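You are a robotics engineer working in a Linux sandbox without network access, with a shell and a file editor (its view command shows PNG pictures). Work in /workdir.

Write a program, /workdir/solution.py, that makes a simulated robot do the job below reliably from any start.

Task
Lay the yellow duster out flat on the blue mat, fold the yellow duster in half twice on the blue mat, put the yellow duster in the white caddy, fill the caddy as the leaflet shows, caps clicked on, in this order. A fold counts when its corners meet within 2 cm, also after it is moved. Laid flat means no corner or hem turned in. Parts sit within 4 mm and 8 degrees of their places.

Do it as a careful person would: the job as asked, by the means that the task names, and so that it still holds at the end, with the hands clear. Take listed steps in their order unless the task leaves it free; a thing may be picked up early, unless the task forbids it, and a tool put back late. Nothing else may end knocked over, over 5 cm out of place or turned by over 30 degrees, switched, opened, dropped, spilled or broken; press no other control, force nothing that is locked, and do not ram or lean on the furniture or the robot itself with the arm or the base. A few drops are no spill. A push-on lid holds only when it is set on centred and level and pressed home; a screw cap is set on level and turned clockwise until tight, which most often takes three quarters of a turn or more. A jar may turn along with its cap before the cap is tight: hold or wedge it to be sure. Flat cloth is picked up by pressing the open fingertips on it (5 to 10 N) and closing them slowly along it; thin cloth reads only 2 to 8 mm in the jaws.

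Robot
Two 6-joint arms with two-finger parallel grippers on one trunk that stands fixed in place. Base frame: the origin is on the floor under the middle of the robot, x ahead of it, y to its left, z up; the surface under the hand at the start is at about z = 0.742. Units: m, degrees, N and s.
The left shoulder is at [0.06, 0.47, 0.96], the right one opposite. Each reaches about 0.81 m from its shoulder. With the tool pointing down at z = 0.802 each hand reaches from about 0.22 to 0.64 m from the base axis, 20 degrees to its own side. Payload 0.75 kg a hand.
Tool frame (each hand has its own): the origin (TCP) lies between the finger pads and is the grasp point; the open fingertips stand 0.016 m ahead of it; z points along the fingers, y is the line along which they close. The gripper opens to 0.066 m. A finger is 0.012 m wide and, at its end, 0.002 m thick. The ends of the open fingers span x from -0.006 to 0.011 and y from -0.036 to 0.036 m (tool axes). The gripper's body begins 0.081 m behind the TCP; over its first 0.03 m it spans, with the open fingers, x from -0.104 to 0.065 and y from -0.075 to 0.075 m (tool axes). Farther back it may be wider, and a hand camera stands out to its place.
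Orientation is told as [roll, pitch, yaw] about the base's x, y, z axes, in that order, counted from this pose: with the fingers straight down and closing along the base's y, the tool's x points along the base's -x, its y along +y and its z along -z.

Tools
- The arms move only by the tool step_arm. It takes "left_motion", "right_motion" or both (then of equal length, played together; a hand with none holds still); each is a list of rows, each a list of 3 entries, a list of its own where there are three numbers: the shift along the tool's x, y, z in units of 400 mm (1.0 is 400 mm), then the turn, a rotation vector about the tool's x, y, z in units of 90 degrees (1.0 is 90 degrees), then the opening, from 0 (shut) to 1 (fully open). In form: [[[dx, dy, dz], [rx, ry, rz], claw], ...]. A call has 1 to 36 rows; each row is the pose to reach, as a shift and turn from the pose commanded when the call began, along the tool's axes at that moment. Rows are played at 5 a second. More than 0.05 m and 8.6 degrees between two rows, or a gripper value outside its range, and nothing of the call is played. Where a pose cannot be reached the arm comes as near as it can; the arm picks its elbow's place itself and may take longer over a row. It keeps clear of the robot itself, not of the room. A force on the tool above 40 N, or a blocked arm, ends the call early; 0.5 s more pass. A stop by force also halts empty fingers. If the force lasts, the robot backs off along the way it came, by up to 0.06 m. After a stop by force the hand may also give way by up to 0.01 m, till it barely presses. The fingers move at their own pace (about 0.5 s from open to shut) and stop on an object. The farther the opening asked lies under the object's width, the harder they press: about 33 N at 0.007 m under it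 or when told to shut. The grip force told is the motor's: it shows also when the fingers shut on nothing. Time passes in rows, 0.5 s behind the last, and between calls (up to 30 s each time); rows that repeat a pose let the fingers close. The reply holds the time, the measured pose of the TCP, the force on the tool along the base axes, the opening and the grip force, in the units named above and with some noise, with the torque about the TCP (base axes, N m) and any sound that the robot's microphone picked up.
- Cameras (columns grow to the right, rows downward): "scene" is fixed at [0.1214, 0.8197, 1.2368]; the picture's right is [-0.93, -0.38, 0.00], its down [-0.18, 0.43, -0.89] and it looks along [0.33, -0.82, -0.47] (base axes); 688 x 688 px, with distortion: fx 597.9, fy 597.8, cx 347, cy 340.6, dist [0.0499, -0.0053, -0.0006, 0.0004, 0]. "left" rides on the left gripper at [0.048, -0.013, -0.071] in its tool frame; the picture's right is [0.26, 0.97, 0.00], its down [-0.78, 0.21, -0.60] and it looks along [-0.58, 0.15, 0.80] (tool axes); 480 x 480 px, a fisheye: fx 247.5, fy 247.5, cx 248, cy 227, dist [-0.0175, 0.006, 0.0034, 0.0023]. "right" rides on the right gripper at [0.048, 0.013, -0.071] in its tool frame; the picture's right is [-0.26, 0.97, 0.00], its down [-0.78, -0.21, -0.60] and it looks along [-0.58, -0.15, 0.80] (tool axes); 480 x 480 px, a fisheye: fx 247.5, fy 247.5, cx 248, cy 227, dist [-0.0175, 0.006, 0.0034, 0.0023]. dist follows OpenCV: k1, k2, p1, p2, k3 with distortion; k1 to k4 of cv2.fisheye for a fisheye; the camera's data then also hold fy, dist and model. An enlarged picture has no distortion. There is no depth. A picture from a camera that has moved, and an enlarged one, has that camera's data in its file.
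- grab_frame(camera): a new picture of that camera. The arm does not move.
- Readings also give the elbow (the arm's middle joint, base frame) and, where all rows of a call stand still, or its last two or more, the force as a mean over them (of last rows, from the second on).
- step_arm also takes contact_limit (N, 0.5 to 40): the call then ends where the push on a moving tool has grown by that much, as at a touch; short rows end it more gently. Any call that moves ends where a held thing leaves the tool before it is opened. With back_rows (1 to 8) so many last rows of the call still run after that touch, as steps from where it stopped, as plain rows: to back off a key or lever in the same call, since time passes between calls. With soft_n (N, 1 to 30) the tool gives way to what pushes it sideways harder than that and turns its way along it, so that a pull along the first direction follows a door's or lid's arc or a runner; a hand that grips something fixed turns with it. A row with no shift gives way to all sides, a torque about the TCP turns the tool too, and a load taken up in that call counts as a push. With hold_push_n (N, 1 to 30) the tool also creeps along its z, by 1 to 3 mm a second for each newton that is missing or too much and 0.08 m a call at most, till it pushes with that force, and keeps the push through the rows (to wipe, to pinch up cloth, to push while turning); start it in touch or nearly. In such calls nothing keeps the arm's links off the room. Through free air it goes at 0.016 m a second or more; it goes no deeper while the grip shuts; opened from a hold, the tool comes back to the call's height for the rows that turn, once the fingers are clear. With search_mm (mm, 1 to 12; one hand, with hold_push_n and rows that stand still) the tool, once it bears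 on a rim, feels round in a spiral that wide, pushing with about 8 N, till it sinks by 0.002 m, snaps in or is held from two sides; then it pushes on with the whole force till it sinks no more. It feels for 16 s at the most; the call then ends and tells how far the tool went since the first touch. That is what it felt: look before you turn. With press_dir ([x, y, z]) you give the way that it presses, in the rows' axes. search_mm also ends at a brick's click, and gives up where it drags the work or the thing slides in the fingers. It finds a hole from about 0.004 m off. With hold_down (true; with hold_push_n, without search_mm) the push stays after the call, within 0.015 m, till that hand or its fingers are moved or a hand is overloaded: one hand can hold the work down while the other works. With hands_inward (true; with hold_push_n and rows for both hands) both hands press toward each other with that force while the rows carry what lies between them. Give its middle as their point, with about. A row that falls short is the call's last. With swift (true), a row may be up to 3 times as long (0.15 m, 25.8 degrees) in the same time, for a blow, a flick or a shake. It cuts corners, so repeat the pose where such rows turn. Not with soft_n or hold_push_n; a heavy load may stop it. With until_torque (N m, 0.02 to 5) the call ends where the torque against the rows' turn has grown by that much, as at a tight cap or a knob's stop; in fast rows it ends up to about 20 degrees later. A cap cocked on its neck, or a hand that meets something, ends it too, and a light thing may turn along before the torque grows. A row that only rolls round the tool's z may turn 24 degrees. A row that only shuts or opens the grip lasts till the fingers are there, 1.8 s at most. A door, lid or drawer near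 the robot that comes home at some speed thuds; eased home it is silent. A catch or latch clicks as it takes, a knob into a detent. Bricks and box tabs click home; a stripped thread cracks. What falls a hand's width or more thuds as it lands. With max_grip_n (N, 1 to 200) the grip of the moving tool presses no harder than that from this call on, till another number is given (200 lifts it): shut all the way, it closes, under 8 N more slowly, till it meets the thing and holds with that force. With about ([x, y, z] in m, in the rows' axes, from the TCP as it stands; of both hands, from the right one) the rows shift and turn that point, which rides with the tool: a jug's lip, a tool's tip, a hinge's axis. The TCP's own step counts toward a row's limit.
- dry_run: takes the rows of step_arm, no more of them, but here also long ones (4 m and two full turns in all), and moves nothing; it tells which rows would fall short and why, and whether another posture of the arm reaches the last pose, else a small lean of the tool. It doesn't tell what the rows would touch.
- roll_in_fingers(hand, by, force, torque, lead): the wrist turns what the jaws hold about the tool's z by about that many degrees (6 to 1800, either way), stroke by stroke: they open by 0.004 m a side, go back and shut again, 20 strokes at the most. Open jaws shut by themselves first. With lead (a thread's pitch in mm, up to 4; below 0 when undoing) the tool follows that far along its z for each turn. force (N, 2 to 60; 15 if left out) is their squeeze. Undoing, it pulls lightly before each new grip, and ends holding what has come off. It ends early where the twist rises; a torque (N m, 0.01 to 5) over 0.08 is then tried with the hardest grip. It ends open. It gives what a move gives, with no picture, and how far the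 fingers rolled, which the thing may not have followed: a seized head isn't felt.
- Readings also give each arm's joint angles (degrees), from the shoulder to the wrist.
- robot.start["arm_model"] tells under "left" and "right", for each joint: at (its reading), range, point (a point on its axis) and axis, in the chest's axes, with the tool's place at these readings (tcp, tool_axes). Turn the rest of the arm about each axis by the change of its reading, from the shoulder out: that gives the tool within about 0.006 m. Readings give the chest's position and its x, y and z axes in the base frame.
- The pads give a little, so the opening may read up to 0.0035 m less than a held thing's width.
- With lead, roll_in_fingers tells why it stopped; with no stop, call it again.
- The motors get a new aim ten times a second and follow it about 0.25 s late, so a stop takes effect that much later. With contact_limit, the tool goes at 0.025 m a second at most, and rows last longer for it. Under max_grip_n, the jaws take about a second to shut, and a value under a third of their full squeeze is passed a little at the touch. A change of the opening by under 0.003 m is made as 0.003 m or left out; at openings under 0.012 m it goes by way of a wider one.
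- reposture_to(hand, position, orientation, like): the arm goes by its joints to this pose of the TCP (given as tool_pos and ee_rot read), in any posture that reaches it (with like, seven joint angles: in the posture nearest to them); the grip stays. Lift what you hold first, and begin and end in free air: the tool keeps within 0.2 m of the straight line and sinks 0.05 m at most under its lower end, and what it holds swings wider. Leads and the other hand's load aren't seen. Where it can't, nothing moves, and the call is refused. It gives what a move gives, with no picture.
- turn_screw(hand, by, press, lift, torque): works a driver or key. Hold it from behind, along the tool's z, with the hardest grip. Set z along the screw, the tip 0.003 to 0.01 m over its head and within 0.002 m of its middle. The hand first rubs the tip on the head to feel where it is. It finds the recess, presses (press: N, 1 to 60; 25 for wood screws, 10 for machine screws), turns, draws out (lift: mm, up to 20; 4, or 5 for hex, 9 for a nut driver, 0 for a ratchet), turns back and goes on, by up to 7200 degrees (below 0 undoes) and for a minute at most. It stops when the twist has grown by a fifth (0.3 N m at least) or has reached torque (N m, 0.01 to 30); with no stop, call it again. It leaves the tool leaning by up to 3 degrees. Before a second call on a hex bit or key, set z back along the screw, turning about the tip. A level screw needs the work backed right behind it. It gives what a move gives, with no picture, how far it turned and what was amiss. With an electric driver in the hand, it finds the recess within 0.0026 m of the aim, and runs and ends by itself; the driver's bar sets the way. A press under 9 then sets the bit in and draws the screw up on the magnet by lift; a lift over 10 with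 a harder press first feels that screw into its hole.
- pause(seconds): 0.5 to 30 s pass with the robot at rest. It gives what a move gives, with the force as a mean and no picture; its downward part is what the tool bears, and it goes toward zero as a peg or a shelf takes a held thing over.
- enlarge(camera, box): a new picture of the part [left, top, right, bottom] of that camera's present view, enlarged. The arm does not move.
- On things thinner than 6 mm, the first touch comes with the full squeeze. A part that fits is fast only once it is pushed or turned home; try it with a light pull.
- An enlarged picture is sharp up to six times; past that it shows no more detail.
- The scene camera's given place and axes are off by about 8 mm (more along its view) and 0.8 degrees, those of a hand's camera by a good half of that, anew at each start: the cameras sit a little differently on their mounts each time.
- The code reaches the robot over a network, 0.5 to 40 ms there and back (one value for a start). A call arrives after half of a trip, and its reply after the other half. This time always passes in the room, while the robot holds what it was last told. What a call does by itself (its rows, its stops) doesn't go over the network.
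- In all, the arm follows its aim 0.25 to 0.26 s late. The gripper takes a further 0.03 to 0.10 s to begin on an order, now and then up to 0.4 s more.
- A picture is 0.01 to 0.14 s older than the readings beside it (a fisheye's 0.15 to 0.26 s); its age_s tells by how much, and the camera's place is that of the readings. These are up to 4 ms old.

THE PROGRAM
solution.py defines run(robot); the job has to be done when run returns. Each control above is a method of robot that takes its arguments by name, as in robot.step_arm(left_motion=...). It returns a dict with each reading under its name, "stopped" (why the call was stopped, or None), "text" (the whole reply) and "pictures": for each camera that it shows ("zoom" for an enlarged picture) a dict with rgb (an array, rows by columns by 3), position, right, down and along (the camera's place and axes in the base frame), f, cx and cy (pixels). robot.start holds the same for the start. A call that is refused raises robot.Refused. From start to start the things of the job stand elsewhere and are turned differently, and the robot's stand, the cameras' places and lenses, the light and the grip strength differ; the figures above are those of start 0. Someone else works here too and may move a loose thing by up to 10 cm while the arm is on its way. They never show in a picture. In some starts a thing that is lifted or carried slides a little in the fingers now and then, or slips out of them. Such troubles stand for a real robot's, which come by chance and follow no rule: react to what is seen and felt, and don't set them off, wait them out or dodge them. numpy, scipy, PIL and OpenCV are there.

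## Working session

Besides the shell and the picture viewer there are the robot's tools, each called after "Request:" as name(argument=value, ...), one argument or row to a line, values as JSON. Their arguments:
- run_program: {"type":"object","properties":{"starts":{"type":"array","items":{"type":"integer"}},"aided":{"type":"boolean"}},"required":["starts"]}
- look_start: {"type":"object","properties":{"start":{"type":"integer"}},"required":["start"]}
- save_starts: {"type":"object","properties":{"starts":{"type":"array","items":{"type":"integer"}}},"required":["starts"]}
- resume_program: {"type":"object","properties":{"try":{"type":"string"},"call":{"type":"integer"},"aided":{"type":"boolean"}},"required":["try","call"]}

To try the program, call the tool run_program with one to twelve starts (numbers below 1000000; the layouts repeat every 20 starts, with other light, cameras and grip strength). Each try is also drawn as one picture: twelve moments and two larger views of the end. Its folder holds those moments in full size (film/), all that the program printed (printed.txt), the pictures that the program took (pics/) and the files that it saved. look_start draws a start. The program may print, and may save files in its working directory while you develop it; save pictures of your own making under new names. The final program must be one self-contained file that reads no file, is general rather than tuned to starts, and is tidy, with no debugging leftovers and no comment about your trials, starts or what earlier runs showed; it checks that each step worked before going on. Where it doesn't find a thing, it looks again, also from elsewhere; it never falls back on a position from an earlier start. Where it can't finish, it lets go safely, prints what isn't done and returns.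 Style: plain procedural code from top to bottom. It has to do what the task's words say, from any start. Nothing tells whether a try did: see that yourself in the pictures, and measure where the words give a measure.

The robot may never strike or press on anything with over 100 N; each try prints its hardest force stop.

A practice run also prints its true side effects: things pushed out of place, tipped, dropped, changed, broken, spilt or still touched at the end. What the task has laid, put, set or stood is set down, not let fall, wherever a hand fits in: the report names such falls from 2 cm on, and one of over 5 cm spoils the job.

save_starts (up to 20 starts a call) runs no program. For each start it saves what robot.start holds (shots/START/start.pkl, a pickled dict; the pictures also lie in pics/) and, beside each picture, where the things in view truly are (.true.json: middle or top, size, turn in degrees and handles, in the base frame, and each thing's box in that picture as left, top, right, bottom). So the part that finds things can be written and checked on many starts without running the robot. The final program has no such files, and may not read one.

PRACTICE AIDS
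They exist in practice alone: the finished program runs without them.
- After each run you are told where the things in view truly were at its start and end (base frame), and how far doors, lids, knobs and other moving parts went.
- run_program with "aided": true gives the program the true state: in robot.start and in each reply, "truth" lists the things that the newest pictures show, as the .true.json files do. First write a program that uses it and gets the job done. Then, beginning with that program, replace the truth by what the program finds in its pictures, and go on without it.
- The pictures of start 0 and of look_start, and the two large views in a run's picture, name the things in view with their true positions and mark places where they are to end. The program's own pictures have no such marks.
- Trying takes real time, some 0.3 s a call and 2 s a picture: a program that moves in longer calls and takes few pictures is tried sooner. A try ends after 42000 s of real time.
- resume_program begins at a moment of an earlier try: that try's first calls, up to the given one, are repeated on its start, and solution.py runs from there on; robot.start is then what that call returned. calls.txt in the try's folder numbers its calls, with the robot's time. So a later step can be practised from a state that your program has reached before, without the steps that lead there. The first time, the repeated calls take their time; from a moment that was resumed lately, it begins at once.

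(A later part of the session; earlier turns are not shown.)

```bash
cd /workdir; cat dev/stat42.py; python3 dev/stat42.py left '06[12]_*'; cat src/c_motion.py
```

```text
import sys,glob,os,re
sys.path.insert(0,'/workdir/dev')
from sol import *
# second folds: corners at each stage
ims=[]
for d in sorted(sum([glob.glob('/workdir/runs/'+p) for p in sys.argv[2:]],[])):
    log,st=pickle.load(open(d+'/log.pkl','rb')); S.clear(); S.update(st); S['tables']={}; byn={l['n']:l for l in log}
    if far_hand()!=sys.argv[1]: continue
    on=False; pics=[]
    for l in open(d+'/dbg.txt'):
        t=re.match(r'\[(\d+) (\d+)s\] (.*)',l)
        if not t: continue
        n,_,r=t.groups(); n=int(n)
        if r.startswith('ORDER'): o=eval(r[6:])
        m=re.match(r'T (\w+) ([\d.]+) (\[[^\]]*\]) (\[\[.*\]\])',r)
        if m and m[1]=='ALIGNED': on=True; s=d[-13:-10]+d[-5:]+' '; pics=[]; hang=False
        if on and r.startswith('nip'): s+=' w'+'/'.join('%g'%round(float(x)*1000,1) for x in re.findall(r"\('\w', \d+, -?\d+, ([\d.]+)",l))
        if on and r.startswith('STOP'): s+=' STOP '+r[5:40]
        if on and m and m[1] in('lifted','hang','down','FOLD2'):
            C=np.array(eval(m[4]))[o]; f=lambda v:'%d,%d,%d'%tuple(v)
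            s+='\n    %6s B1 %s  T1-B1 %s B2-B1 %s T2-B2 %s'%(m[1],f(C[1]),f(C[0]-C[1]),f(C[2]-C[1]),f(C[3]-C[2]))
            if m[1]!='FOLD2':
                for h in HANDS:
                    p,R,_=byn[n]['aim'][h]; tip=p+R@TIP; s+='  %s tip %s z %s w%.1f'%(h[0],f((tip-[0,0,MAT_Z])*1000),np.round(R[:,2],2).tolist(),byn[n][h+'_grip_width']*1000)
                pics.append(d+'/peek_%04d.png'%(n+1))
            else: pics.append(d+'/snap_%04d.png'%n)
            hang|=m[1]=='hang'
            if m[1]=='FOLD2':
                on=False
                if hang: print(s); ims+=[cv2.resize(cv2.imread(f)[...,::-1],(300,300)) for f in pics]
grid(ims[:32],8)
061t5561  w3.2 w8.8/3.2
    lifted B1 359,-60,4  T1-B1 18,-12,-3 B2-B1 -2,275,-3 T2-B2 -7,-17,6  l tip 514,81,25 z [0.21, 0.0, -0.98] w7.0  r tip 378,74,27 z [0.67, 0.01, -0.74] w3.2
      hang B1 370,177,9  T1-B1 21,-34,-8 B2-B1 -11,-4,5 T2-B2 -13,21,22  l tip 516,175,159 z [0.21, 0.08, -0.98] w7.0  r tip 377,175,159 z [0.68, 0.42, -0.6] w3.2 STOP stopped in row 12 (left hand): the 
      down B1 358,134,1  T1-B1 38,-7,0 B2-B1 -15,5,4 T2-B2 -10,-19,5  l tip 516,0,20 z [0.33, -0.13, -0.93] w0.7  r tip 377,0,20 z [0.68, 0.04, -0.73] w3.2
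     FOLD2 B1 358,134,1  T1-B1 38,-7,0 B2-B1 -15,6,4 T2-B2 -10,-20,6
061t5562  w2.5 w9.8/3.1
    lifted B1 299,-63,3  T1-B1 8,-3,5 B2-B1 -11,269,0 T2-B2 8,-4,4  l tip 453,80,25 z [0.21, 0.0, -0.98] w7.8  r tip 320,69,27 z [0.67, 0.01, -0.74] w3.1
      hang B1 309,217,12  T1-B1 5,-16,-2 B2-B1 -8,8,7 T2-B2 7,7,4  l tip 455,201,159 z [0.21, 0.07, -0.98] w7.8  r tip 318,201,159 z [0.6, 0.48, -0.64] w2.8
      down B1 301,126,2  T1-B1 8,1,-1 B2-B1 -7,13,1 T2-B2 7,-2,3  l tip 455,0,20 z [0.25, 0.03, -0.97] w7.8  r tip 318,0,20 z [0.67, 0.02, -0.74] w2.8
     FOLD2 B1 301,126,2  T1-B1 8,1,-1 B2-B1 -7,13,1 T2-B2 7,-1,4
061t5572  w2.3 w9.2/2.3
    lifted B1 300,-60,1  T1-B1 11,-6,0 B2-B1 -9,275,5 T2-B2 5,-4,5  l tip 452,82,24 z [0.1, 0.0, -0.99] w7.8  r tip 310,75,26 z [0.54, 0.0, -0.84] w2.3
      hang B1 312,226,14  T1-B1 12,-22,-8 B2-B1 -16,12,8 T2-B2 6,5,4  l tip 453,205,159 z [0.1, 0.08, -0.99] w7.8  r tip 308,205,159 z [0.56, 0.52, -0.65] w2.3
      down B1 313,138,3  T1-B1 8,2,0 B2-B1 -18,2,7 T2-B2 8,0,6  l tip 453,0,20 z [0.15, -0.05, -0.99] w7.8  r tip 308,0,20 z [0.56, 0.05, -0.83] w2.1
     FOLD2 B1 313,138,3  T1-B1 8,2,-1 B2-B1 -18,3,7 T2-B2 8,-1,6
061t5572  w2.1 w0/1.8 STOP stopped in row 3 (left hand): the h w11.5
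    lifted B1 324,-64,1  T1-B1 -14,23,9 B2-B1 9,309,2 T2-B2 7,-13,2  l tip 457,91,25 z [0.21, -0.01, -0.98] w3.5  r tip 329,94,27 z [0.67, 0.05, -0.74] w1.8
      hang B1 391,104,1  T1-B1 -56,62,11 B2-B1 7,60,0 T2-B2 -73,55,31  l tip 459,197,159 z [0.21, 0.08, -0.97] w3.5  r tip 327,197,159 z [0.68, 0.45, -0.58] w1.8
      down B1 391,107,1  T1-B1 -54,-6,13 B2-B1 -1,41,4 T2-B2 -61,-14,9  l tip 459,0,20 z [0.25, -0.01, -0.97] w3.7  r tip 327,0,20 z [0.68, 0.13, -0.73] w1.8
     FOLD2 B1 391,107,1  T1-B1 -55,-3,9 B2-B1 -1,41,4 T2-B2 -62,-13,1
061t5578  w2.3 w9.7/2.3
    lifted B1 314,-78,10  T1-B1 17,-4,-2 B2-B1 -2,274,-9 T2-B2 13,-1,5  l tip 466,66,24 z [0.1, 0.0, -0.99] w1.9  r tip 328,55,26 z [0.5, 0.0, -0.87] w2.3
      hang B1 321,198,13  T1-B1 25,-15,-6 B2-B1 -1,10,9 T2-B2 13,12,2  l tip 468,198,159 z [0.1, 0.08, -0.99] w1.9  r tip 326,198,159 z [0.51, 0.52, -0.68] w2.3
      down B1 318,142,1  T1-B1 21,-1,0 B2-B1 -3,-2,1 T2-B2 17,7,5  l tip 468,0,20 z [0.19, -0.09, -0.98] w1.9  r tip 326,0,20 z [0.51, 0.04, -0.86] w2.3
     FOLD2 B1 318,142,1  T1-B1 21,-1,0 B2-B1 -3,-2,0 T2-B2 17,7,6
062t5581  w3 w7.6/3
    lifted B1 371,-62,1  T1-B1 8,-2,9 B2-B1 -21,273,2 T2-B2 12,1,1  l tip 509,88,25 z [0.21, 0.01, -0.98] w1.9  r tip 376,72,27 z [0.67, 0.04, -0.74] w2.9
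      hang B1 386,188,17  T1-B1 -1,-24,-4 B2-B1 -21,-6,3 T2-B2 11,10,4  l tip 511,176,159 z [0.21, 0.07, -0.98] w1.9  r tip 374,176,159 z [0.68, 0.41, -0.61] w2.7
      down B1 375,132,3  T1-B1 4,-1,-2 B2-B1 -13,10,-2 T2-B2 15,4,5  l tip 511,0,20 z [0.25, -0.18, -0.95] w1.9  r tip 374,0,20 z [0.68, 0.02, -0.73] w2.7
     FOLD2 B1 375,132,3  T1-B1 4,0,-2 B2-B1 -13,11,-2 T2-B2 14,3,6
062t5585  w3.7 w9/3.7
    lifted B1 292,-57,2  T1-B1 16,-12,8 B2-B1 2,271,-1 T2-B2 6,-16,11  l tip 447,81,25 z [0.21, -0.0, -0.98] w2.0  r tip 310,77,27 z [0.67, -0.0, -0.74] w3.5
      hang B1 311,187,11  T1-B1 27,-28,-10 B2-B1 1,27,-2 T2-B2 -4,7,21  l tip 449,205,159 z [0.21, 0.08, -0.97] w2.0  r tip 308,205,159 z [0.67, 0.46, -0.58] w3.5
      down B1 297,134,5  T1-B1 25,7,-4 B2-B1 0,2,1 T2-B2 -3,-13,10  l tip 449,0,20 z [0.25, 0.04, -0.97] w2.0  r tip 308,0,20 z [0.67, 0.05, -0.74] w3.5
     FOLD2 B1 297,134,5  T1-B1 25,7,-4 B2-B1 0,2,1 T2-B2 -3,-14,10
062t5598  w4.4 w1.5/4.4
    lifted B1 300,-93,4  T1-B1 8,0,1 B2-B1 -9,274,-1 T2-B2 20,2,3  l tip 455,57,25 z [0.21, 0.01, -0.98] w1.5  r tip 317,42,27 z [0.67, 0.04, -0.74] w4.1
      hang B1 294,208,14  T1-B1 8,-14,3 B2-B1 10,8,-1 T2-B2 22,8,9  l tip 457,202,159 z [0.21, 0.08, -0.98] w1.5  r tip 315,202,159 z [0.64, 0.47, -0.61] w4.1
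      down B1 295,137,2  T1-B1 4,-14,-1 B2-B1 3,4,6 T2-B2 25,-2,5  l tip 457,0,20 z [0.21, -0.01, -0.98] w1.5  r tip 315,0,20 z [0.67, 0.03, -0.74] w3.7
     FOLD2 B1 294,137,2  T1-B1 5,-14,-1 B2-B1 4,4,6 T2-B2 24,-2,5
# ---------------------------------------------------------------- motion

FRICTION = np.radians([0.28, 0.27, 0.48, 0.14, 0.14, 0.34])     # how far a moving joint trails its command, without load


def begin(robot):
    start = robot.start
    chest = np.array(start["chest position"])
    S.clear()
    S.update(robot=robot, shoulder={}, offset={}, mount={}, mount_read={}, command={}, aim={}, lead={},
             joints={}, lens=start["pictures"], gain={}, scene_fix=np.zeros(6), parts={}, tables={}, adrift=set(), clicks=0)
    S.update({"last seen": {}, "stowed": set(), "side shift": np.zeros(3)})
    for hand in HANDS:
        S["shoulder"][hand] = np.round(chest, 2) + [0.06, 0.47 * SIDE[hand], 0]
        S["offset"][hand] = np.zeros(6)
        S["lead"][hand] = np.zeros(6)
    take_readings(start)
    for hand in HANDS:
        p, R = read_pose(hand)
        picture = start["pictures"][hand]
        S["mount_read"][hand] = (R.T @ (picture["position"] - p), R.T @ camera_axes(picture))
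        S["mount"][hand] = np.zeros(6)
        S["aim"][hand] = (p, R, min(start[hand + "_grip_width"], JAW))
        lose_track(hand)


def read_pose(hand):
    reply = S["reply"]
    R = Rotation.from_euler("xyz", reply[hand + "_ee_rot"], degrees=True).as_matrix() @ DOWN
    return np.array(reply[hand + "_tool_pos"]), R


def take_readings(reply):
    S["reply"] = reply
    S["clicks"] += any(sound in str(reply.get("heard")) for sound in ("click", "snap"))
    for hand in HANDS:
        told = np.radians(np.delete(reply[hand + "_joint angles"], 2))
        S["joints"][hand] = inverse(hand, *read_pose(hand), told)


def pose(hand):
    """Where the TCP truly is, and its axes."""
    return forward(hand, S["joints"][hand] + S["offset"][hand])[:2]


def width(hand):
    return S["reply"][hand + "_grip_width"]


def tcp_for(tips, R):
    """The TCP that puts the middle of the fingertips at tips."""
    return np.asarray(tips, float) - R @ TIP


def friction(hand, q):
    return FRICTION + [0, 0.5, 0, 0, 0, 0] * np.abs(sag(hand, q))


def command_for(hand, q):
    """The pose to command so that the motors come to the angles q."""
    return forward(hand, q - sag(hand, q) + friction(hand, q) * S["lead"][hand])[:2]


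def lose_track(hand, opening=None):
    """After a move that the robot ended or steered by itself, go on from where the hand is."""
    S["aim"][hand] = (*pose(hand), S["aim"][hand][2] if opening is None else opening)
    S["lead"][hand] = np.zeros(6)
    S["command"][hand] = command_for(hand, S["joints"][hand])
    S["adrift"].add(hand)


def find_track(hand):
    """In free air, command a pose outright, so that the commanded pose is known again and the wrist is not flipped."""
    q = inverse(hand, *read_pose(hand))
    p, R = command_for(hand, q)
    try:
        reply = S["robot"].reposture_to(hand=hand, position=p.tolist(), like=np.insert(np.degrees(q), 2, 0).tolist(),
                                        orientation=Rotation.from_matrix(R @ DOWN).as_euler("xyz", degrees=True).tolist())
    except S["robot"].Refused:
        return
    take_readings(reply)
    S["command"][hand] = (p, R)
    S["adrift"].discard(hand)


def send(rows, **options):
    """Play commanded poses (position, axes, opening), as many for each hand. Returns why it stopped, or None."""
    count = len(next(iter(rows.values())))
    size = int(np.ceil(count / np.ceil(count / 36)))
    for first in range(0, count, size):
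        motions = {}
        for hand, poses in rows.items():
            p0, R0 = S["command"][hand]
            motions[hand + "_motion"] = [
                [(R0.T @ (p - p0) / 0.4).tolist(), (rotlog(R0.T @ R) / (np.pi / 2)).tolist(),
                 float(np.clip(opening / JAW, 0, 1))] for p, R, opening in poses[first:first + size]]
        reply = S["robot"].step_arm(**motions, **options)
        take_readings(reply)
        stopped = reply["stopped"] or ("out of reach" if "out of reach" in reply["text"] else None)
        for hand, poses in rows.items():
            S["command"][hand] = poses[first:first + size][-1][:2]
            if stopped:
                lose_track(hand, poses[first:first + size][-1][2])
        if reply["stopped"] and len(rows) == 1:
            lose_track(OTHER[next(iter(rows))])       # a stop also resets the command of the hand that holds still
        if stopped:
            return stopped
    return None


def follow(paths, hold=0, **options):
    """Move through true poses, one a row, and then rest for hold rows."""
    rows = {}
    for hand, path in paths.items():
        before = inverse(hand, *S["aim"][hand][:2], S["joints"][hand])
        rows[hand] = []
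        for p, R, opening in path:
            q = inverse(hand, p, R, before)
            lead = S["lead"][hand]
            extra = (lead - np.clip(lead, -1, 1)) * np.exp(-np.abs(q - before).max() / np.radians(12))
            S["lead"][hand] = np.clip(lead + (q - before) / np.radians(0.12), np.minimum(extra, 0) - 1, np.maximum(extra, 0) + 1)
            rows[hand].append((*command_for(hand, q - S["offset"][hand]), opening))
            before = q
        S["aim"][hand] = path[-1]
    rows = split_long_rows(rows)
    return send({hand: r + [r[-1]] * hold for hand, r in rows.items()}, **options)


def blend(a, b, t):
    return a[0] + (b[0] - a[0]) * t, a[1] @ rotvec(rotlog(a[1].T @ b[1]) * t), a[2] + (b[2] - a[2]) * t


def stride(a, b, step, turn):
    return max(norm(b[0] - a[0]) / step, np.degrees(norm(rotlog(a[1].T @ b[1]))) / turn)


def split_long_rows(rows):
    last = {hand: (*S["command"][hand], r[0][2]) for hand, r in rows.items()}
    out = {hand: [] for hand in rows}
    for i in range(len(next(iter(rows.values())))):
        parts = int(max(stride(last[h], rows[h][i], 0.0495, 8.5) for h in rows)) + 1
        for hand in rows:
            out[hand] += [blend(last[hand], rows[hand][i], k / parts) for k in range(1, parts + 1)]
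            last[hand] = rows[hand][i]
    return out


def move(goals, step=0.042, turn=7.2, hold=0, **options):
    """Move hands along straight lines through waypoints (position, axes, opening); None keeps a value."""
    ways = {}
    for hand, points in goals.items():
        ways[hand] = [S["aim"][hand]]
        for point in points if isinstance(points, list) else [points]:
            point = tuple(point) + (None,) * (3 - len(point))
            ways[hand].append(tuple(old if new is None else new for old, new in zip(ways[hand][-1], point)))
    legs = max(len(way) for way in ways.values()) - 1
    for way in ways.values():
        way += [way[-1]] * (legs + 1 - len(way))
    lengths = [max(max(stride(w[i], w[i + 1], step, turn), abs(w[i + 1][2] - w[i][2]) / 0.03, 1e-3)
                   for w in ways.values()) for i in range(legs)]
    ends = np.cumsum([0] + lengths)
    count = int(np.ceil(ends[-1] + (1.0 if ends[-1] > 1 else 0)))
    pace = np.minimum(1, np.minimum(np.arange(count) + 0.7, (count - np.arange(count) - 0.5) / 1.3))
    marks = np.interp(np.cumsum(pace) / pace.sum() * ends[-1], ends, np.arange(legs + 1))
    paths = {hand: [blend(way[min(int(m), legs - 1)], way[min(int(m), legs - 1) + 1], m - min(int(m), legs - 1))
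                    for m in marks] for hand, way in ways.items()}
    return follow(paths, hold, **options)


def set_jaws(openings, rows=1, hold=0, **options):
    """Open or shut the fingers over so many rows while the arms hold their commands."""
    poses = {}
    for hand, opening in openings.items():
        p, R, before = S["aim"][hand]
        poses[hand] = [(*S["command"][hand], o) for o in list(np.linspace(before, opening, rows + 1)[1:]) + [opening] * hold]
        S["aim"][hand] = (p, R, opening)
    return send(poses, **options)


def miss(hand):
    """From where the TCP is to where it should be."""
    return S["aim"][hand][0] - pose(hand)[0]


def settle(hands, tolerance=0.001, tries=3, slack=0.0):
    """Take out what sag and friction have left of the error, in free air. The height may stay off by slack."""
    for _ in range(tries):
        rows = {}
        for hand in hands:
            p, R, opening = S["aim"][hand]
            p = p - np.clip(miss(hand)[2], -slack, slack) * UP
            if norm(p - pose(hand)[0]) < tolerance and norm(rotlog(R.T @ pose(hand)[1])) < np.radians(1):
                continue
            now = S["joints"][hand]
            q = inverse(hand, p, R, now) - S["offset"][hand]
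            lead = (inverse(hand, *S["command"][hand], now) + sag(hand, now) - now) / friction(hand, now)
            way = np.sign(q - now) * (np.abs(q - now) > np.radians(0.07))
            S["lead"][hand] = np.where(way == 0, 0.8 * lead, way * np.clip(way * lead, 0.85, 3))
            rows[hand] = [(*command_for(hand, q), opening)]
        if not rows:
            return
        send(split_long_rows(rows))
```

```bash
cd /workdir; python3 dev/stat42.py right '06[12]_*' | grep -v -e hang -e down | cut -c1-200; cat dev/devtools.py
```

```text
061t5560  w3.9 w3.9/9.4
    lifted B1 295,-157,1  T1-B1 9,-2,2 B2-B1 6,273,0 T2-B2 8,-2,5  l tip 314,-20,27 z [0.59, -0.01, -0.81] w3.9  r tip 453,-25,24 z [0.13, -0.0, -0.99] w2.0
     FOLD2 B1 316,37,3  T1-B1 2,-3,-2 B2-B1 -6,8,-2 T2-B2 5,-1,9
061t5560  w2.7 w3.1/8.2
    lifted B1 288,-156,1  T1-B1 8,-2,5 B2-B1 9,274,0 T2-B2 10,-2,3  l tip 307,-19,27 z [0.67, -0.01, -0.74] w3.1  r tip 449,-29,25 z [0.21, -0.0, -0.98] w2.0
     FOLD2 B1 314,38,3  T1-B1 6,3,-2 B2-B1 -12,8,-2 T2-B2 11,1,6
061t5563  w0 w0/8.9 STOP stopped in row 3 (left hand): the h w2.3
    lifted B1 352,-196,1  T1-B1 10,0,7 B2-B1 -4,264,3 T2-B2 8,-6,3  l tip 368,-57,27 z [0.67, 0.01, -0.74] w2.3  r tip 509,-57,24 z [0.17, 0.0, -0.98] w6.8
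     FOLD2 B1 350,41,2  T1-B1 21,0,-1 B2-B1 18,5,8 T2-B2 14,2,6
061t5563  w4 w4/9.3
    lifted B1 349,-185,5  T1-B1 15,-14,1 B2-B1 10,250,-4 T2-B2 -6,-2,1  l tip 376,-60,27 z [0.71, 0.03, -0.71] w3.6  r tip 507,-58,24 z [0.17, 0.03, -0.98] w2.1
     FOLD2 B1 348,19,1  T1-B1 19,11,0 B2-B1 22,27,2 T2-B2 -8,0,6
061t5564  w3.1 w3.4/8.6
    lifted B1 300,-148,1  T1-B1 10,-1,8 B2-B1 14,273,0 T2-B2 12,3,2  l tip 325,-11,27 z [0.67, -0.03, -0.74] w3.4  r tip 462,-17,25 z [0.22, -0.01, -0.98] w1.8
     FOLD2 B1 322,44,6  T1-B1 2,-6,-5 B2-B1 1,2,1 T2-B2 10,3,1
061t5566  w0 w0/8.9 STOP stopped in row 3 (left hand): the h w1.8
    lifted B1 317,-190,1  T1-B1 11,-2,11 B2-B1 4,272,0 T2-B2 9,2,9  l tip 327,-50,27 z [0.67, -0.01, -0.74] w1.6  r tip 476,-59,25 z [0.21, -0.0, -0.98] w1.9
     FOLD2 B1 333,42,2  T1-B1 7,0,-1 B2-B1 -1,3,2 T2-B2 11,2,11
061t5566  w3.7 w3.7/8.7
    lifted B1 317,-196,1  T1-B1 4,0,3 B2-B1 -2,273,0 T2-B2 3,0,7  l tip 333,-57,27 z [0.67, -0.02, -0.74] w3.6  r tip 472,-62,25 z [0.21, -0.01, -0.98] w7.8
     FOLD2 B1 327,41,2  T1-B1 0,-11,-1 B2-B1 -1,4,1 T2-B2 2,0,7
061t5568  w3.9 w3.9/8.7
    lifted B1 295,-198,4  T1-B1 7,1,3 B2-B1 -1,271,1 T2-B2 4,0,1  l tip 318,-60,27 z [0.67, -0.0, -0.74] w3.9  r tip 452,-63,25 z [0.21, 0.0, -0.98] w8.4
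     FOLD2 B1 306,40,1  T1-B1 3,-9,0 B2-B1 1,4,6 T2-B2 -1,-2,1
061t5574  w4 w4/9.4
    lifted B1 297,-198,1  T1-B1 9,1,4 B2-B1 3,276,1 T2-B2 11,-4,12  l tip 316,-57,27 z [0.67, -0.0, -0.74] w4.0  r tip 455,-66,25 z [0.21, -0.0, -0.98] w8.6 STOP stopped in row 10 (right hand): the
     FOLD2 B1 481,-33,1  T1-B1 25,-33,5 B2-B1 56,10,0 T2-B2 46,-13,5
061t5574  w4.3 w4.3/9.7
    lifted B1 300,-191,7  T1-B1 9,-3,-3 B2-B1 5,271,-1 T2-B2 9,0,-1  l tip 321,-53,27 z [0.67, -0.01, -0.74] w4.0  r tip 459,-64,25 z [0.21, -0.0, -0.98] w1.8
     FOLD2 B1 309,36,2  T1-B1 4,-6,-1 B2-B1 -5,3,7 T2-B2 10,1,3
061t5577  w3.4 w3.4/8.6
    lifted B1 311,-200,1  T1-B1 10,-1,3 B2-B1 -1,272,0 T2-B2 8,-3,5  l tip 328,-62,27 z [0.67, -0.0, -0.74] w3.2  r tip 464,-66,25 z [0.21, -0.0, -0.98] w1.8
     FOLD2 B1 327,35,2  T1-B1 5,-3,-1 B2-B1 -10,8,-1 T2-B2 5,-1,7
062t5583  w4.1 w4.1/9
    lifted B1 360,-199,1  T1-B1 5,0,7 B2-B1 -3,273,2 T2-B2 11,2,3  l tip 376,-59,27 z [0.71, 0.02, -0.71] w3.8  r tip 512,-60,25 z [0.22, 0.0, -0.98] w6.7
     FOLD2 B1 363,34,3  T1-B1 10,1,-2 B2-B1 3,6,2 T2-B2 7,5,3
062t5583  w5.8 w5.8/8.4
    lifted B1 352,-206,4  T1-B1 8,4,2 B2-B1 0,270,14 T2-B2 6,0,-4  l tip 369,-68,27 z [0.71, 0.04, -0.71] w2.9  r tip 506,-66,25 z [0.21, 0.01, -0.98] w2.0
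     FOLD2 B1 352,24,1  T1-B1 2,-11,0 B2-B1 11,16,13 T2-B2 -1,-2,2
062t5590  w3.7 w3.7/8.8
    lifted B1 288,-156,1  T1-B1 5,0,2 B2-B1 8,275,0 T2-B2 5,-4,6  l tip 309,-16,27 z [0.67, -0.02, -0.74] w3.7  r tip 446,-26,25 z [0.21, -0.01, -0.98] w7.5
     FOLD2 B1 296,32,2  T1-B1 1,-5,-1 B2-B1 -7,6,1 T2-B2 4,-3,7
062t5590  w4.1 w4.1/8.5
    lifted B1 296,-160,3  T1-B1 7,-1,1 B2-B1 -1,275,1 T2-B2 10,-2,4  l tip 316,-21,27 z [0.67, 0.01, -0.74] w3.7  r tip 452,-25,25 z [0.21, 0.0, -0.98] w2.0
     FOLD2 B1 303,40,1  T1-B1 7,-6,0 B2-B1 -12,1,2 T2-B2 24,2,6
062t5591  w3.8 w3.8/8.3
    lifted B1 292,-151,1  T1-B1 4,1,4 B2-B1 10,274,0 T2-B2 6,-2,6  l tip 316,-13,27 z [0.67, -0.0, -0.74] w3.7  r tip 451,-21,25 z [0.21, -0.0, -0.98] w1.9
     FOLD2 B1 319,35,3  T1-B1 0,-3,-2 B2-B1 -12,7,-1 T2-B2 10,-1,11
062t5593  w4.5 w4.5/8.6
    lifted B1 299,-149,5  T1-B1 6,-1,0 B2-B1 0,271,-4 T2-B2 8,1,5  l tip 317,-12,27 z [0.67, -0.01, -0.74] w4.3  r tip 454,-18,25 z [0.21, -0.0, -0.98] w1.9
     FOLD2 B1 322,38,2  T1-B1 -1,-3,-1 B2-B1 -14,9,2 T2-B2 6,-1,7
062t5595  w4 w4/8.4
    lifted B1 300,-160,5  T1-B1 6,0,1 B2-B1 5,271,0 T2-B2 13,2,-2  l tip 316,-20,27 z [0.67, -0.01, -0.74] w3.4  r tip 455,-27,25 z [0.21, -0.0, -0.98] w2.0
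     FOLD2 B1 313,38,2  T1-B1 3,-8,-1 B2-B1 -1,1,7 T2-B2 8,3,0
062t5596  w3.5 w3.5/8.2
    lifted B1 307,-161,1  T1-B1 5,1,7 B2-B1 -9,273,0 T2-B2 4,-1,5  l tip 319,-21,27 z [0.67, 0.01, -0.74] w3.4  r tip 456,-22,25 z [0.21, 0.0, -0.98] w6.8
     FOLD2 B1 309,37,3  T1-B1 4,-2,-2 B2-B1 -3,8,1 T2-B2 4,-1,6
062t5597  w3.6 w3.6/8.6
    lifted B1 313,-196,1  T1-B1 8,0,3 B2-B1 1,275,0 T2-B2 5,-4,7  l tip 329,-57,27 z [0.67, -0.01, -0.74] w3.3  r tip 467,-64,25 z [0.21, -0.0, -0.98] w1.7
     FOLD2 B1 332,34,2  T1-B1 7,-3,-1 B2-B1 -11,9,-1 T2-B2 4,-2,10
062t5597  w3.6 w3.6/7.9
    lifted B1 314,-189,9  T1-B1 4,-4,-1 B2-B1 3,270,-8 T2-B2 9,-9,17  l tip 331,-54,27 z [0.67, -0.0, -0.74] w3.6  r tip 468,-60,25 z [0.21, -0.0, -0.98] w2.0
     FOLD2 B1 324,40,1  T1-B1 3,-8,0 B2-B1 2,4,4 T2-B2 9,-5,16
062t5599  w2.9 w2.9/8.3
    lifted B1 303,-166,1  T1-B1 7,0,5 B2-B1 -4,272,1 T2-B2 5,-1,10  l tip 317,-29,27 z [0.67, 0.02, -0.74] w2.8  r tip 456,-30,25 z [0.21, 0.01, -0.98] w2.0
     FOLD2 B1 317,38,6  T1-B1 1,-6,-5 B2-B1 2,8,-3 T2-B2 2,0,12

# ================= development only =================
import os, pickle, time, json, traceback
np.set_printoptions(precision=4, suppress=True, linewidth=170)
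DEV = dict(log=[], t0=time.time(), n=0)
def dbg(*a):
    with open('dbg.txt', 'a') as f:
        print('[%d %.0fs]' % (DEV['n'], S['reply']['t'] if 'reply' in S else 0), *a, file=f)
def start_no():
    return int(os.getcwd().split('start')[-1].split('_')[0])
class Spy:
    def __init__(s, robot): s.r = robot; s.start = robot.start; s.Refused = robot.Refused
    def __getattr__(s, name):
        def call(**kw):
            r = getattr(s.r, name)(**kw)
            DEV['n'] += 1
            if r.get('truth'): DEV['truth'] = {**DEV.get('truth', {}), **{t['name'] + ('2' if t['name'] == 'white caddy' and 'centre' in t else ''): t for t in r['truth']}}
            e = {k: v for k, v in r.items() if k not in ('pictures',)}
            e.update(n=DEV['n'], wall=time.time() - DEV['t0'], call=name, kw=kw, aim=dict(S.get('aim', {})), command=dict(S.get('command', {})))
            DEV['log'].append(e)
            if r.get('stopped'): dbg('STOP', r['stopped'])
            for k in r:
                if 'sound' in k or 'heard' in k: dbg('SOUND', k, r[k])
            return r
        return call
def truth(name): return DEV['truth'][name]
_look = look
def look(camera, around=None):
    v = _look(camera, around)
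    v['n'] = DEV['n']
    DEV['log'][-1]['view'] = {k: x for k, x in v.items() if k != 'rgb'}
    DEV['log'][-1]['view']['_live'] = v if 'mat' not in S else None
    return v
def state(): return {k: v for k, v in S.items() if k not in ('robot', 'tables')}
def checkpoint(name):
    pickle.dump((DEV['n'], state()), open('ck_%s.pkl' % name, 'wb')); dbg('CHECKPOINT', name, DEV['n'])
def restore(robot, path):
    n, st = pickle.load(open(path, 'rb')); S.clear(); S.update(st); S['robot'] = robot; DEV['n'] = n; S.setdefault('adrift', set()); S['tables'] = {}
def dev_run(robot, body):
    spy = Spy(robot)
    DEV['truth'] = {t['name'] + ('2' if t['name'] == 'white caddy' and 'centre' in t else ''): t for t in robot.start.get('truth') or []}
    try: body(spy)
    except Exception:
        dbg(traceback.format_exc()); print(traceback.format_exc().strip().split("\n")[-1])
    finally:
        for e in DEV['log']:
            if 'view' in e:
                live = e['view'].pop('_live')
                if live is not None: e['view'].update(p=live['p'], R=live['R'])
        dbg('wall', round(time.time() - DEV['t0']))
        pickle.dump((DEV['log'], state()), open('log.pkl', 'wb'))
def to_mine(p):
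    t = truth('blue mat')['top']; p = np.array(p, float)
    return (p - [t[0], t[1], 0]) @ turn_z(S['mat'][2]).T + [S['mat'][0], S['mat'][1], 0]
def true_corners(): return to_mine(truth('yellow duster')['own_corners'])
def tcloth(tag=''):
    if 'yellow duster' in DEV.get('truth', {}): dbg('T', tag, *tgaps(), ((true_corners() - [0, 0, MAT_Z]) * 1000).round().astype(int).tolist())
def load_run(name):
    import glob
    d = glob.glob('/workdir/runs/' + name)[0]
    log, st = pickle.load(open(d + '/log.pkl', 'rb')); S.clear(); S.update(st); S.setdefault('adrift', set()); S['tables'] = {}
    files = [f for f in sorted(glob.glob(d + '/pics/*.png'), key=lambda f: int(os.path.basename(f).split('_')[0])) if not os.path.basename(f).startswith('000')]
    es = [e for e in log if 'view' in e]
    files = files[len(files) - len(es):] if len(files) > len(es) else files
    for e, f in zip(es, files): e['view']['file'] = f; e['view']['truth'] = e.get('truth')
    return log, [e['view'] for e in es]
def img(v):
    if 'rgb' not in v: v['rgb'] = cv2.imread(v['file'])[..., ::-1].copy()
    return v
def grid(ims, cols, out='/workdir/v/a.png'):
    h = max(i.shape[0] for i in ims); w = max(i.shape[1] for i in ims)
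    ims = [np.pad(i, ((0, h - i.shape[0]), (0, w - i.shape[1]), (0, 0))) for i in ims]
    while len(ims) % cols: ims.append(ims[0] * 0)
    cv2.imwrite(out, np.vstack([np.hstack(ims[i:i + cols]) for i in range(0, len(ims), cols)])[..., ::-1])
def true_parts():
    for n, t in [('bottle', 'screen mist bottle'), ('tube', 'swab tube'), ('brush', 'lens brush'), ('blower', 'air blower'), ('bottle cap', 'bottle cap'), ('tube cap', 'tube cap')]:
        if t in DEV['truth']: S['parts'][n] = (at_height(to_mine(truth(t)['centre']), 0.74), UP)
    m = truth('blue mat')['top']; S['caddy'] = np.r_[to_mine([m[0] - .047, m[1] - .335, 0])[:2], S['mat'][2]]
def plan_image(cloth, marks=(), half=0.25, n=330, centre=None):
    c = cloth['centre'] if centre is None else centre
    xs = c[0] + np.linspace(half, -half, n); ys = c[1] + np.linspace(half, -half, n)
    P = np.stack([*np.meshgrid(xs, ys, indexing='ij'), np.full((n, n), MAT_Z)], -1)
    ims = [sample(v['rgb'], project(v, P)) for v in cloth['views'][:2]]
    im = np.ascontiguousarray(np.where((ims[0].max(2) < 0.6 * ims[-1].max(2))[..., None], ims[-1], ims[0]))
    px = lambda p: (int(round((c[1] + half - p[1]) / (2 * half) * (n - 1))), int(round((c[0] + half - p[0]) / (2 * half) * (n - 1))))
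    for p in cloth['outline'][::3]: cv2.circle(im, px(p), 0, (255, 0, 0), -1)
    for i, t in enumerate(cloth['tips']): cv2.putText(im, str(i), px(t['at'] - 0.015 * t['inward'] + [-.005, .005]), 0, 0.4, (255, 255, 255), 1)
    for p in cloth.get('true', []): cv2.circle(im, px(p), 4, (255, 0, 255) if p[2] > 0.752 else (0, 0, 0), 1)
    for p in marks: cv2.drawMarker(im, px(p), (0, 255, 0), cv2.MARKER_CROSS, 9, 2)
    return im
def tgaps():
    if 'yellow duster' not in DEV.get('truth', {}): return ''
    C = true_corners(); return truth('yellow duster')['lies_open'], np.round([norm(C[i] - C[j]) * 1000 for i, j in ((0, 1), (1, 2), (2, 3), (3, 0), (0, 2), (1, 3))]).astype(int).tolist()
def snap(cloth, marks=(), tag=''):
    marks = [g[0] + g[1] @ TIP for g in marks.values()] if isinstance(marks, dict) else marks or ()
    if 'yellow duster' in DEV.get('truth', {}) and DEV['log'][-1].get('truth') is not None:
        cloth['true'] = true_corners(); cloth['open'] = truth('yellow duster')['lies_open']
    im = plan_image(cloth, marks)
    cv2.putText(im, '%d n%d %s open %s' % (start_no(), DEV['n'], tag, cloth.get('open')), (3, 12), 0, 0.42, (255, 255, 255), 1)
    cv2.imwrite('snap_%04d.png' % DEV['n'], im[..., ::-1])
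    pickle.dump({**{k: x for k, x in cloth.items() if k not in ('views', 'cells')}, 'tag': tag, 'marks': marks,
                 'views': [v['n'] for v in cloth['views']]}, open('cloth_%04d.pkl' % DEV['n'], 'wb'))

TN = {'bottle': 'screen mist bottle', 'tube': 'swab tube', 'brush': 'lens brush', 'blower': 'air blower', 'bottle cap': 'bottle cap', 'tube cap': 'tube cap'}
def off_truth(name, place):
    t = DEV.get('truth', {}).get(TN[name])
    if not t or 'blue mat' not in DEV['truth']: return ''
    return 'err %s tilt %.1f/%s' % (((middle_of(name, place) - to_mine(t['centre'])) * 1000).round(1).tolist(), np.degrees(np.arccos(min(1, place[1][2]))), t.get('tilt'))
def load_truth(log):
    DEV['truth'] = {}
    for l in log:
        for t in l.get('truth') or []: DEV['truth'].setdefault(t['name'] + ('2' if t['name'] == 'white caddy' and 'centre' in t else ''), t)
def true_off(name):
    T = DEV.get('truth', {}); t = T.get(TN[name])
    if not t: return ''
    if name in CAP_ON:
        b = CAP_ON[name][0]; ref = np.array(T[TN[b]]['centre']) + [0, 0, CAP_ON[name][1] - PARTS[b][1] / 2 + PARTS[name][1] / 2]
    else:
        if 'white caddy' not in T: return ''
        ref = np.array(T['white caddy']['top']) + [WELL_ROW, WELLS[name][0], PARTS[name][1] / 2]
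    return ((np.array(t['centre']) - ref) * 1000).round(1).tolist(), t.get('tilt')
def peek(hand, tag, half=0.04, scene=True):
    dbg('P', tag, 'w', width(hand), 'f', S['reply'][hand + '_grip_force'], 'F', S['reply'][hand + '_force'], 'miss', (miss(hand) * 1000).round(1).tolist()); tcloth(tag)
    if V.get('peek'):
        p, R = pose(hand); tip = p + R @ TIP
        box = np.array([tip + half * np.array([a, b, c]) for a in (-1, 1) for b in (-1, 1) for c in (-0.5, 0.5)])
        cam = hand if half < 0.06 else 'scene'
        im = cv2.resize(look(cam, box)['rgb'], (400, 400), interpolation=cv2.INTER_AREA)
        cv2.putText(im, '%d %s' % (DEV['n'], tag), (3, 16), 0, 0.55, (255, 255, 255), 1); cv2.imwrite('peek_%04d.png' % DEV['n'], im[..., ::-1])
def variant():
    f='/workdir/dev/queue.txt'; lines=open(f).read().strip().split('\n')
    open(f,'w').write('\n'.join(lines[1:] or lines)); dbg('VARIANT',lines[0]); return eval(lines[0])
def saved_cloth(path): return pickle.load(open('/workdir/runs/'+path,'rb'))
def mark(tag, cloth=None):
    if 'yellow duster' in DEV.get('truth', {}):
        if tag == 'FLAT':
            C = true_corners(); o = np.argsort(C[:, 0])
            T = sorted(o[:2], key=lambda i: -C[i, 1]); B = sorted(o[2:], key=lambda i: -C[i, 1])
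            DEV['round'] = DEV.get('round', -1) + 1
            V.update(round_variant(DEV['round']))
            dbg('ROUND', DEV['round'], round_variant(DEV['round'])); dbg('ORDER', [int(i) for i in (T[1], B[1], B[0], T[0])])
        tcloth(tag)
    if cloth is not None:
        checkpoint('%s%d' % (tag, DEV.get('round', 0)))
        if tag != 'FLAT': snap(cloth, (), tag)
def round_variant(r): return {}
```

```bash
cd /workdir; for s in 061_start5561 061_start5578 062_start5585 062_start5598 062_start5581; do echo == $s; awk '/T ALIGNED/{on=1} on{print} /T FOLD2/{on=0}' runs/$s/dbg.txt | cut -c1-230 | head -24; done
```

```text
== 061_start5561
[340 513s] T ALIGNED 0.52 [39, 318, 16, 300, 293, 324] [[350, 211, 14], [375, 238, 1], [379, -80, 2], [394, -85, 1]]
[340 513s] CHECKPOINT ALIGNED0 340
[340 513s] SIZE [172, 340] 0.552
[340 513s] VERDICT False
[340 513s] STEP 0 None 0.552 [168.0, 301.0, 155.0, 323.0] [1, 0, 1, 1] (0.52, [39, 318, 16, 300, 293, 324])
[340 513s] T step 0.52 [39, 318, 16, 300, 293, 324] [[350, 211, 14], [375, 238, 1], [379, -80, 2], [394, -85, 1]]
[344 523s] nip ('l', 18, 31, 0.0, 25.4, [-4.0, -1.0, -6.0]) ('r', 30, -27, 0.0021, 16.6, [-3.0, -4.0, -9.0])
[345 523s] STOP stopped in row 3 (left hand): the held thing left the tool; the commanded pose is now the measured one
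[350 532s] nip ('l', 18, 31, 0.0024, 19.9, [-5.0, 6.0, -9.0])
[354 538s] STOP stopped in row 4 (left hand): the force on the tool changed by as much as was asked; the commanded pose now lies on the row's line, as far along as the tool got
[354 539s] taut 0.236
[357 544s] laid 0.0 (0.0021, [-1.0, -1.0, 1.0]) (0.0021, [-1.0, -1.0, -1.0])
[362 551s] STEP 1 laid 0.595 [168.0, 324.0, 182.0, 300.0] [0, 0, 1, 0] (0.54, [62, 318, 92, 253, 290, 295])
[362 551s] T step 0.54 [62, 318, 92, 253, 290, 295] [[584, 198, 17], [534, 231, 1], [530, -87, 4], [615, -53, 2]]
[366 563s] nip ('l', 18, -55, 0.0, 6.3, [-2.0, 5.0, -7.0]) ('r', 20, 62, 0.0024, 17.0, [-1.0, -7.0, -11.0])
[367 563s] STOP stopped in row 3 (left hand): the held thing left the tool; the commanded pose is now the measured one
[372 574s] nip ('l', 18, -55, 0.0, 6.5, [-7.0, 2.0, -11.0])
[372 574s] MISSED
[381 588s] STEP 2 laid 0.574 [176.0, 303.0, 168.0, 317.0] [0, 0, 0, 1] (0.52, [62, 302, 89, 249, 282, 285])
[381 588s] T step 0.52 [62, 302, 89, 249, 282, 285] [[570, 197, 20], [516, 221, 1], [524, -81, 9], [607, -49, 2]]
[385 596s] nip ('l', 18, -45, 0.0024, 16.9, [-7.0, -3.0, -6.0]) ('r', 15, 63, 0.0024, 16.5, [-8.0, 2.0, -10.0])
[389 602s] STOP stopped in row 5 (left hand): the force on the tool changed by as much as was asked; the commanded pose now lies on the row's line, as far along as the tool got
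[389 603s] taut 0.276
[392 608s] laid 0.0 (0.0024, [-1.0, 2.0, 1.0]) (0.0024, [1.0, -2.0, 1.0])
== 061_start5578
[445 754s] T ALIGNED 0.5 [6, 317, 7, 314, 321, 310] [[325, -103, 7], [320, -99, 7], [320, 218, 1], [321, 211, 3]]
[445 754s] CHECKPOINT ALIGNED0 445
[445 754s] SIZE [164, 325] 0.516
[447 758s] hem [0.3111 0.0594] [0.4736 0.0637] bare 11
[451 762s] stroked ('r', [-5.0, -0.0], [-2.0, -0.0], -2, 0)
[453 764s] hem [0.3111 0.0594] [0.4736 0.0637] bare 8
[460 771s] heel 0.5 wish 4.7 z -2.1
[463 774s] heel 7.2 wish 4.7 z -1.6
[466 777s] heel 2.7 wish 4.7 z -1.7
[468 781s] nip ('r', 30, 0, 0.0023, 18.0, [1.0, -6.0, -7.0])
[468 781s] P nipped w 0.0023 f 18.0 F [-4.8, -7.2, 7.8] miss [1.3, -6.1, -7.3]
[468 781s] T nipped 0.48 [13, 285, 6, 293, 296, 282] [[314, -91, 7], [307, -80, 4], [312, 205, 1], [317, 203, 3]]
[470 783s] nip ('l', 6, 0, 0.0097, 18.4, [-3.0, 2.0, -8.0]) ('r', 30, 0, 0.0023, 17.5, [1.0, -6.0, -7.0])
[471 785s] P lifted w 0.0023 f 17.3 F [3.4, 10.4, -3.5] miss [-0.0, -0.5, -0.0]
[471 785s] T lifted 0.43 [18, 274, 14, 277, 279, 272] [[331, -82, 8], [314, -78, 10], [312, 196, 1], [325, 195, 6]]
[473 789s] P hang w 0.0019 f 17.0 F [6.0, -4.9, -0.2] miss [-0.2, 0.1, 0.4]
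[473 789s] T hang 0.09 [30, 13, 18, 43, 39, 27] [[346, 183, 7], [321, 198, 13], [320, 208, 22], [333, 220, 24]]
[475 792s] P down w 0.0019 f 16.5 F [-2.5, 4.6, 1.9] miss [1.6, -2.3, 5.8]
[475 792s] T down 0.25 [21, 3, 19, 11, 24, 16] [[339, 141, 1], [318, 142, 1], [315, 140, 2], [332, 147, 7]]
[481 798s] T FOLD2 0.25 [21, 3, 19, 11, 24, 16] [[339, 141, 1], [318, 142, 1], [315, 140, 1], [332, 147, 7]]
== 062_start5585
[435 658s] T ALIGNED 0.5 [14, 316, 12, 316, 323, 309] [[300, 236, 1], [301, 229, 13], [306, -87, 9], [301, -80, 1]]
[435 658s] CHECKPOINT ALIGNED0 435
[435 658s] SIZE [163, 327] 0.526
[437 662s] hem [0.2985 0.0813] [0.4545 0.078 ] bare 6
[444 669s] heel 11.4 z 3.7
[448 672s] heel 6.2 z 3.5
[450 676s] nip ('r', 42, 0, 0.0037, 17.7, [0.0, -10.0, -13.0])
[450 676s] P nipped w 0.0037 f 17.7 F [-1.0, 3.1, 7.6] miss [0.4, -10.4, -12.5]
[450 676s] T nipped 0.49 [24, 279, 18, 284, 299, 264] [[296, 228, 1], [292, 208, 13], [293, -71, 9], [287, -56, 1]]
[452 680s] nip ('l', 12, 0, 0.009, 17.4, [-2.0, 4.0, -7.0]) ('r', 42, 0, 0.0037, 16.5, [0.0, -11.0, -13.0])
[453 681s] P lifted w 0.0035 f 15.8 F [-0.1, 8.6, -3.4] miss [0.4, 0.9, 1.0]
[453 681s] T lifted 0.44 [20, 267, 22, 271, 284, 255] [[294, 214, 1], [300, 198, 12], [308, -69, 10], [292, -57, 2]]
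[455 685s] P hang w 0.002 f 16.2 F [4.2, -5.5, -0.8] miss [0.2, 1.9, 0.4]
[455 685s] T hang 0.11 [22, 75, 40, 27, 62, 39] [[312, 214, 9], [308, 221, 30], [338, 159, 1], [311, 187, 11]]
[457 688s] P down w 0.002 f 16.7 F [-7.4, 10.4, 2.0] miss [1.6, 0.1, 1.6]
[457 688s] T down 0.25 [17, 37, 26, 2, 26, 16] [[297, 136, 6], [294, 123, 16], [322, 141, 1], [297, 134, 5]]
[463 694s] T FOLD2 0.26 [17, 37, 26, 2, 26, 17] [[297, 136, 6], [294, 122, 16], [322, 141, 1], [297, 134, 5]]
== 062_start5598
[185 266s] T ALIGNED 0.51 [9, 318, 7, 316, 310, 324] [[320, 212, 9], [320, 220, 5], [312, -99, 1], [315, -105, 4]]
[185 266s] CHECKPOINT ALIGNED0 185
[185 266s] SIZE [160, 327] 0.514
[187 270s] hem [0.3047 0.0591] [0.4655 0.0593] bare 6
[194 277s] heel -1.9 z -3.5
[198 281s] heel 13.0 z -1.3
[202 285s] heel -0.6 z -3.1
[204 291s] nip ('r', 42, -1, 0.0, 7.2, [4.0, -6.0, -5.0])
[204 291s] P nipped w 0.0 f 7.2 F [-3.1, 0.2, 7.8] miss [4.0, -6.0, -5.0]
[204 291s] T nipped 0.5 [9, 316, 8, 314, 308, 322] [[320, 212, 9], [320, 220, 5], [310, -97, 1], [314, -103, 4]]
[210 297s] T FOLD2 0.51 [9, 316, 8, 314, 308, 322] [[320, 212, 9], [320, 220, 5], [310, -97, 1], [314, -103, 4]]
[317 446s] T ALIGNED 0.51 [8, 314, 8, 318, 322, 310] [[328, 223, 4], [326, 215, 4], [323, -99, 6], [319, -95, 1]]
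[317 446s] CHECKPOINT ALIGNED1 317
[317 446s] SIZE [163, 324] 0.511
[319 450s] hem [0.3131 0.0638] [0.4758 0.0628] bare 7
[326 458s] heel -1.5 z -3.1
[329 460s] heel 9.0 z -1.9
[331 464s] nip ('r', 42, -1, 0.0022, 22.9, [2.0, -5.0, -7.0])
[331 464s] P nipped w 0.0022 f 22.9 F [-2.9, -5.5, 5.8] miss [1.8, -5.1, -6.7]
[331 464s] T nipped 0.49 [3, 290, 7, 284, 288, 285] [[320, 211, 3], [323, 212, 4], [308, -78, 5], [305, -73, 1]]
[337 469s] T FOLD2 0.49 [3, 293, 9, 286, 292, 287] [[320, 211, 3], [323, 212, 4], [310, -82, 5], [306, -75, 1]]
[451 628s] T ALIGNED 0.51 [18, 307, 5, 315, 317, 306] [[306, 202, 6], [292, 192, 2], [312, -115, 4], [316, -113, 5]]
[451 628s] CHECKPOINT ALIGNED2 451
[451 628s] SIZE [162, 322] 0.52
== 062_start5581
[264 421s] T ALIGNED 0.51 [9, 314, 13, 315, 306, 324] [[360, 226, 5], [356, 234, 3], [373, -80, 1], [376, -89, 10]]
[264 421s] CHECKPOINT ALIGNED0 264
[264 421s] SIZE [162, 328] 0.526
[266 425s] hem [0.3593 0.0754] [0.5164 0.0854] bare 3
[273 434s] stroked ('r', [7.0, 0.0], [-3.0, 1.0], -1, 0)
[275 436s] hem [0.359  0.0754] [0.5164 0.0854] bare 8
[282 444s] heel 2.7 z -0.5
[285 447s] heel 10.5 z -0.1
[288 449s] heel 7.1 z -0.3
[290 453s] nip ('r', 42, 3, 0.003, 18.1, [-0.0, -6.0, -10.0])
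[290 453s] P nipped w 0.003 f 18.1 F [-2.9, -6.0, 8.2] miss [-0.2, -6.2, -9.7]
[290 453s] T nipped 0.48 [5, 283, 9, 284, 281, 286] [[357, 219, 3], [352, 221, 2], [361, -62, 1], [361, -65, 10]]
[292 456s] nip ('l', 12, 3, 0.0076, 17.7, [-3.0, 5.0, -9.0]) ('r', 42, 3, 0.003, 17.8, [-0.0, -6.0, -10.0])
[293 458s] P lifted w 0.0029 f 17.8 F [3.4, 9.5, -4.2] miss [0.8, 0.3, 0.9]
[293 458s] T lifted 0.44 [12, 274, 12, 277, 274, 277] [[362, 212, 4], [350, 211, 3], [371, -62, 1], [379, -64, 10]]
[295 462s] P hang w 0.0019 f 16.1 F [6.4, -5.1, -0.8] miss [0.2, 0.3, -0.0]
[295 462s] T hang 0.11 [15, 22, 24, 31, 13, 28] [[376, 192, 24], [365, 182, 20], [386, 188, 17], [385, 164, 13]]
[297 465s] P down w 0.0019 f 16.1 F [-8.0, 9.2, 1.7] miss [0.9, 0.0, 0.7]
[297 465s] T down 0.25 [16, 17, 5, 16, 14, 20] [[377, 146, 6], [362, 142, 1], [375, 132, 3], [379, 131, 1]]
[303 471s] T FOLD2 0.27 [16, 17, 4, 16, 15, 20] [[376, 146, 7], [362, 143, 1], [375, 132, 3], [379, 132, 1]]
[524 826s] T ALIGNED 0.51 [9, 317, 15, 314, 310, 322] [[351, 212, 7], [353, 220, 4], [384, -96, 1], [386, -100, 15]]
[524 826s] CHECKPOINT ALIGNED1 524
[524 826s] SIZE [164, 326] 0.525
[526 830s] hem [0.3606 0.0608] [0.5215 0.0799] bare 0
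```

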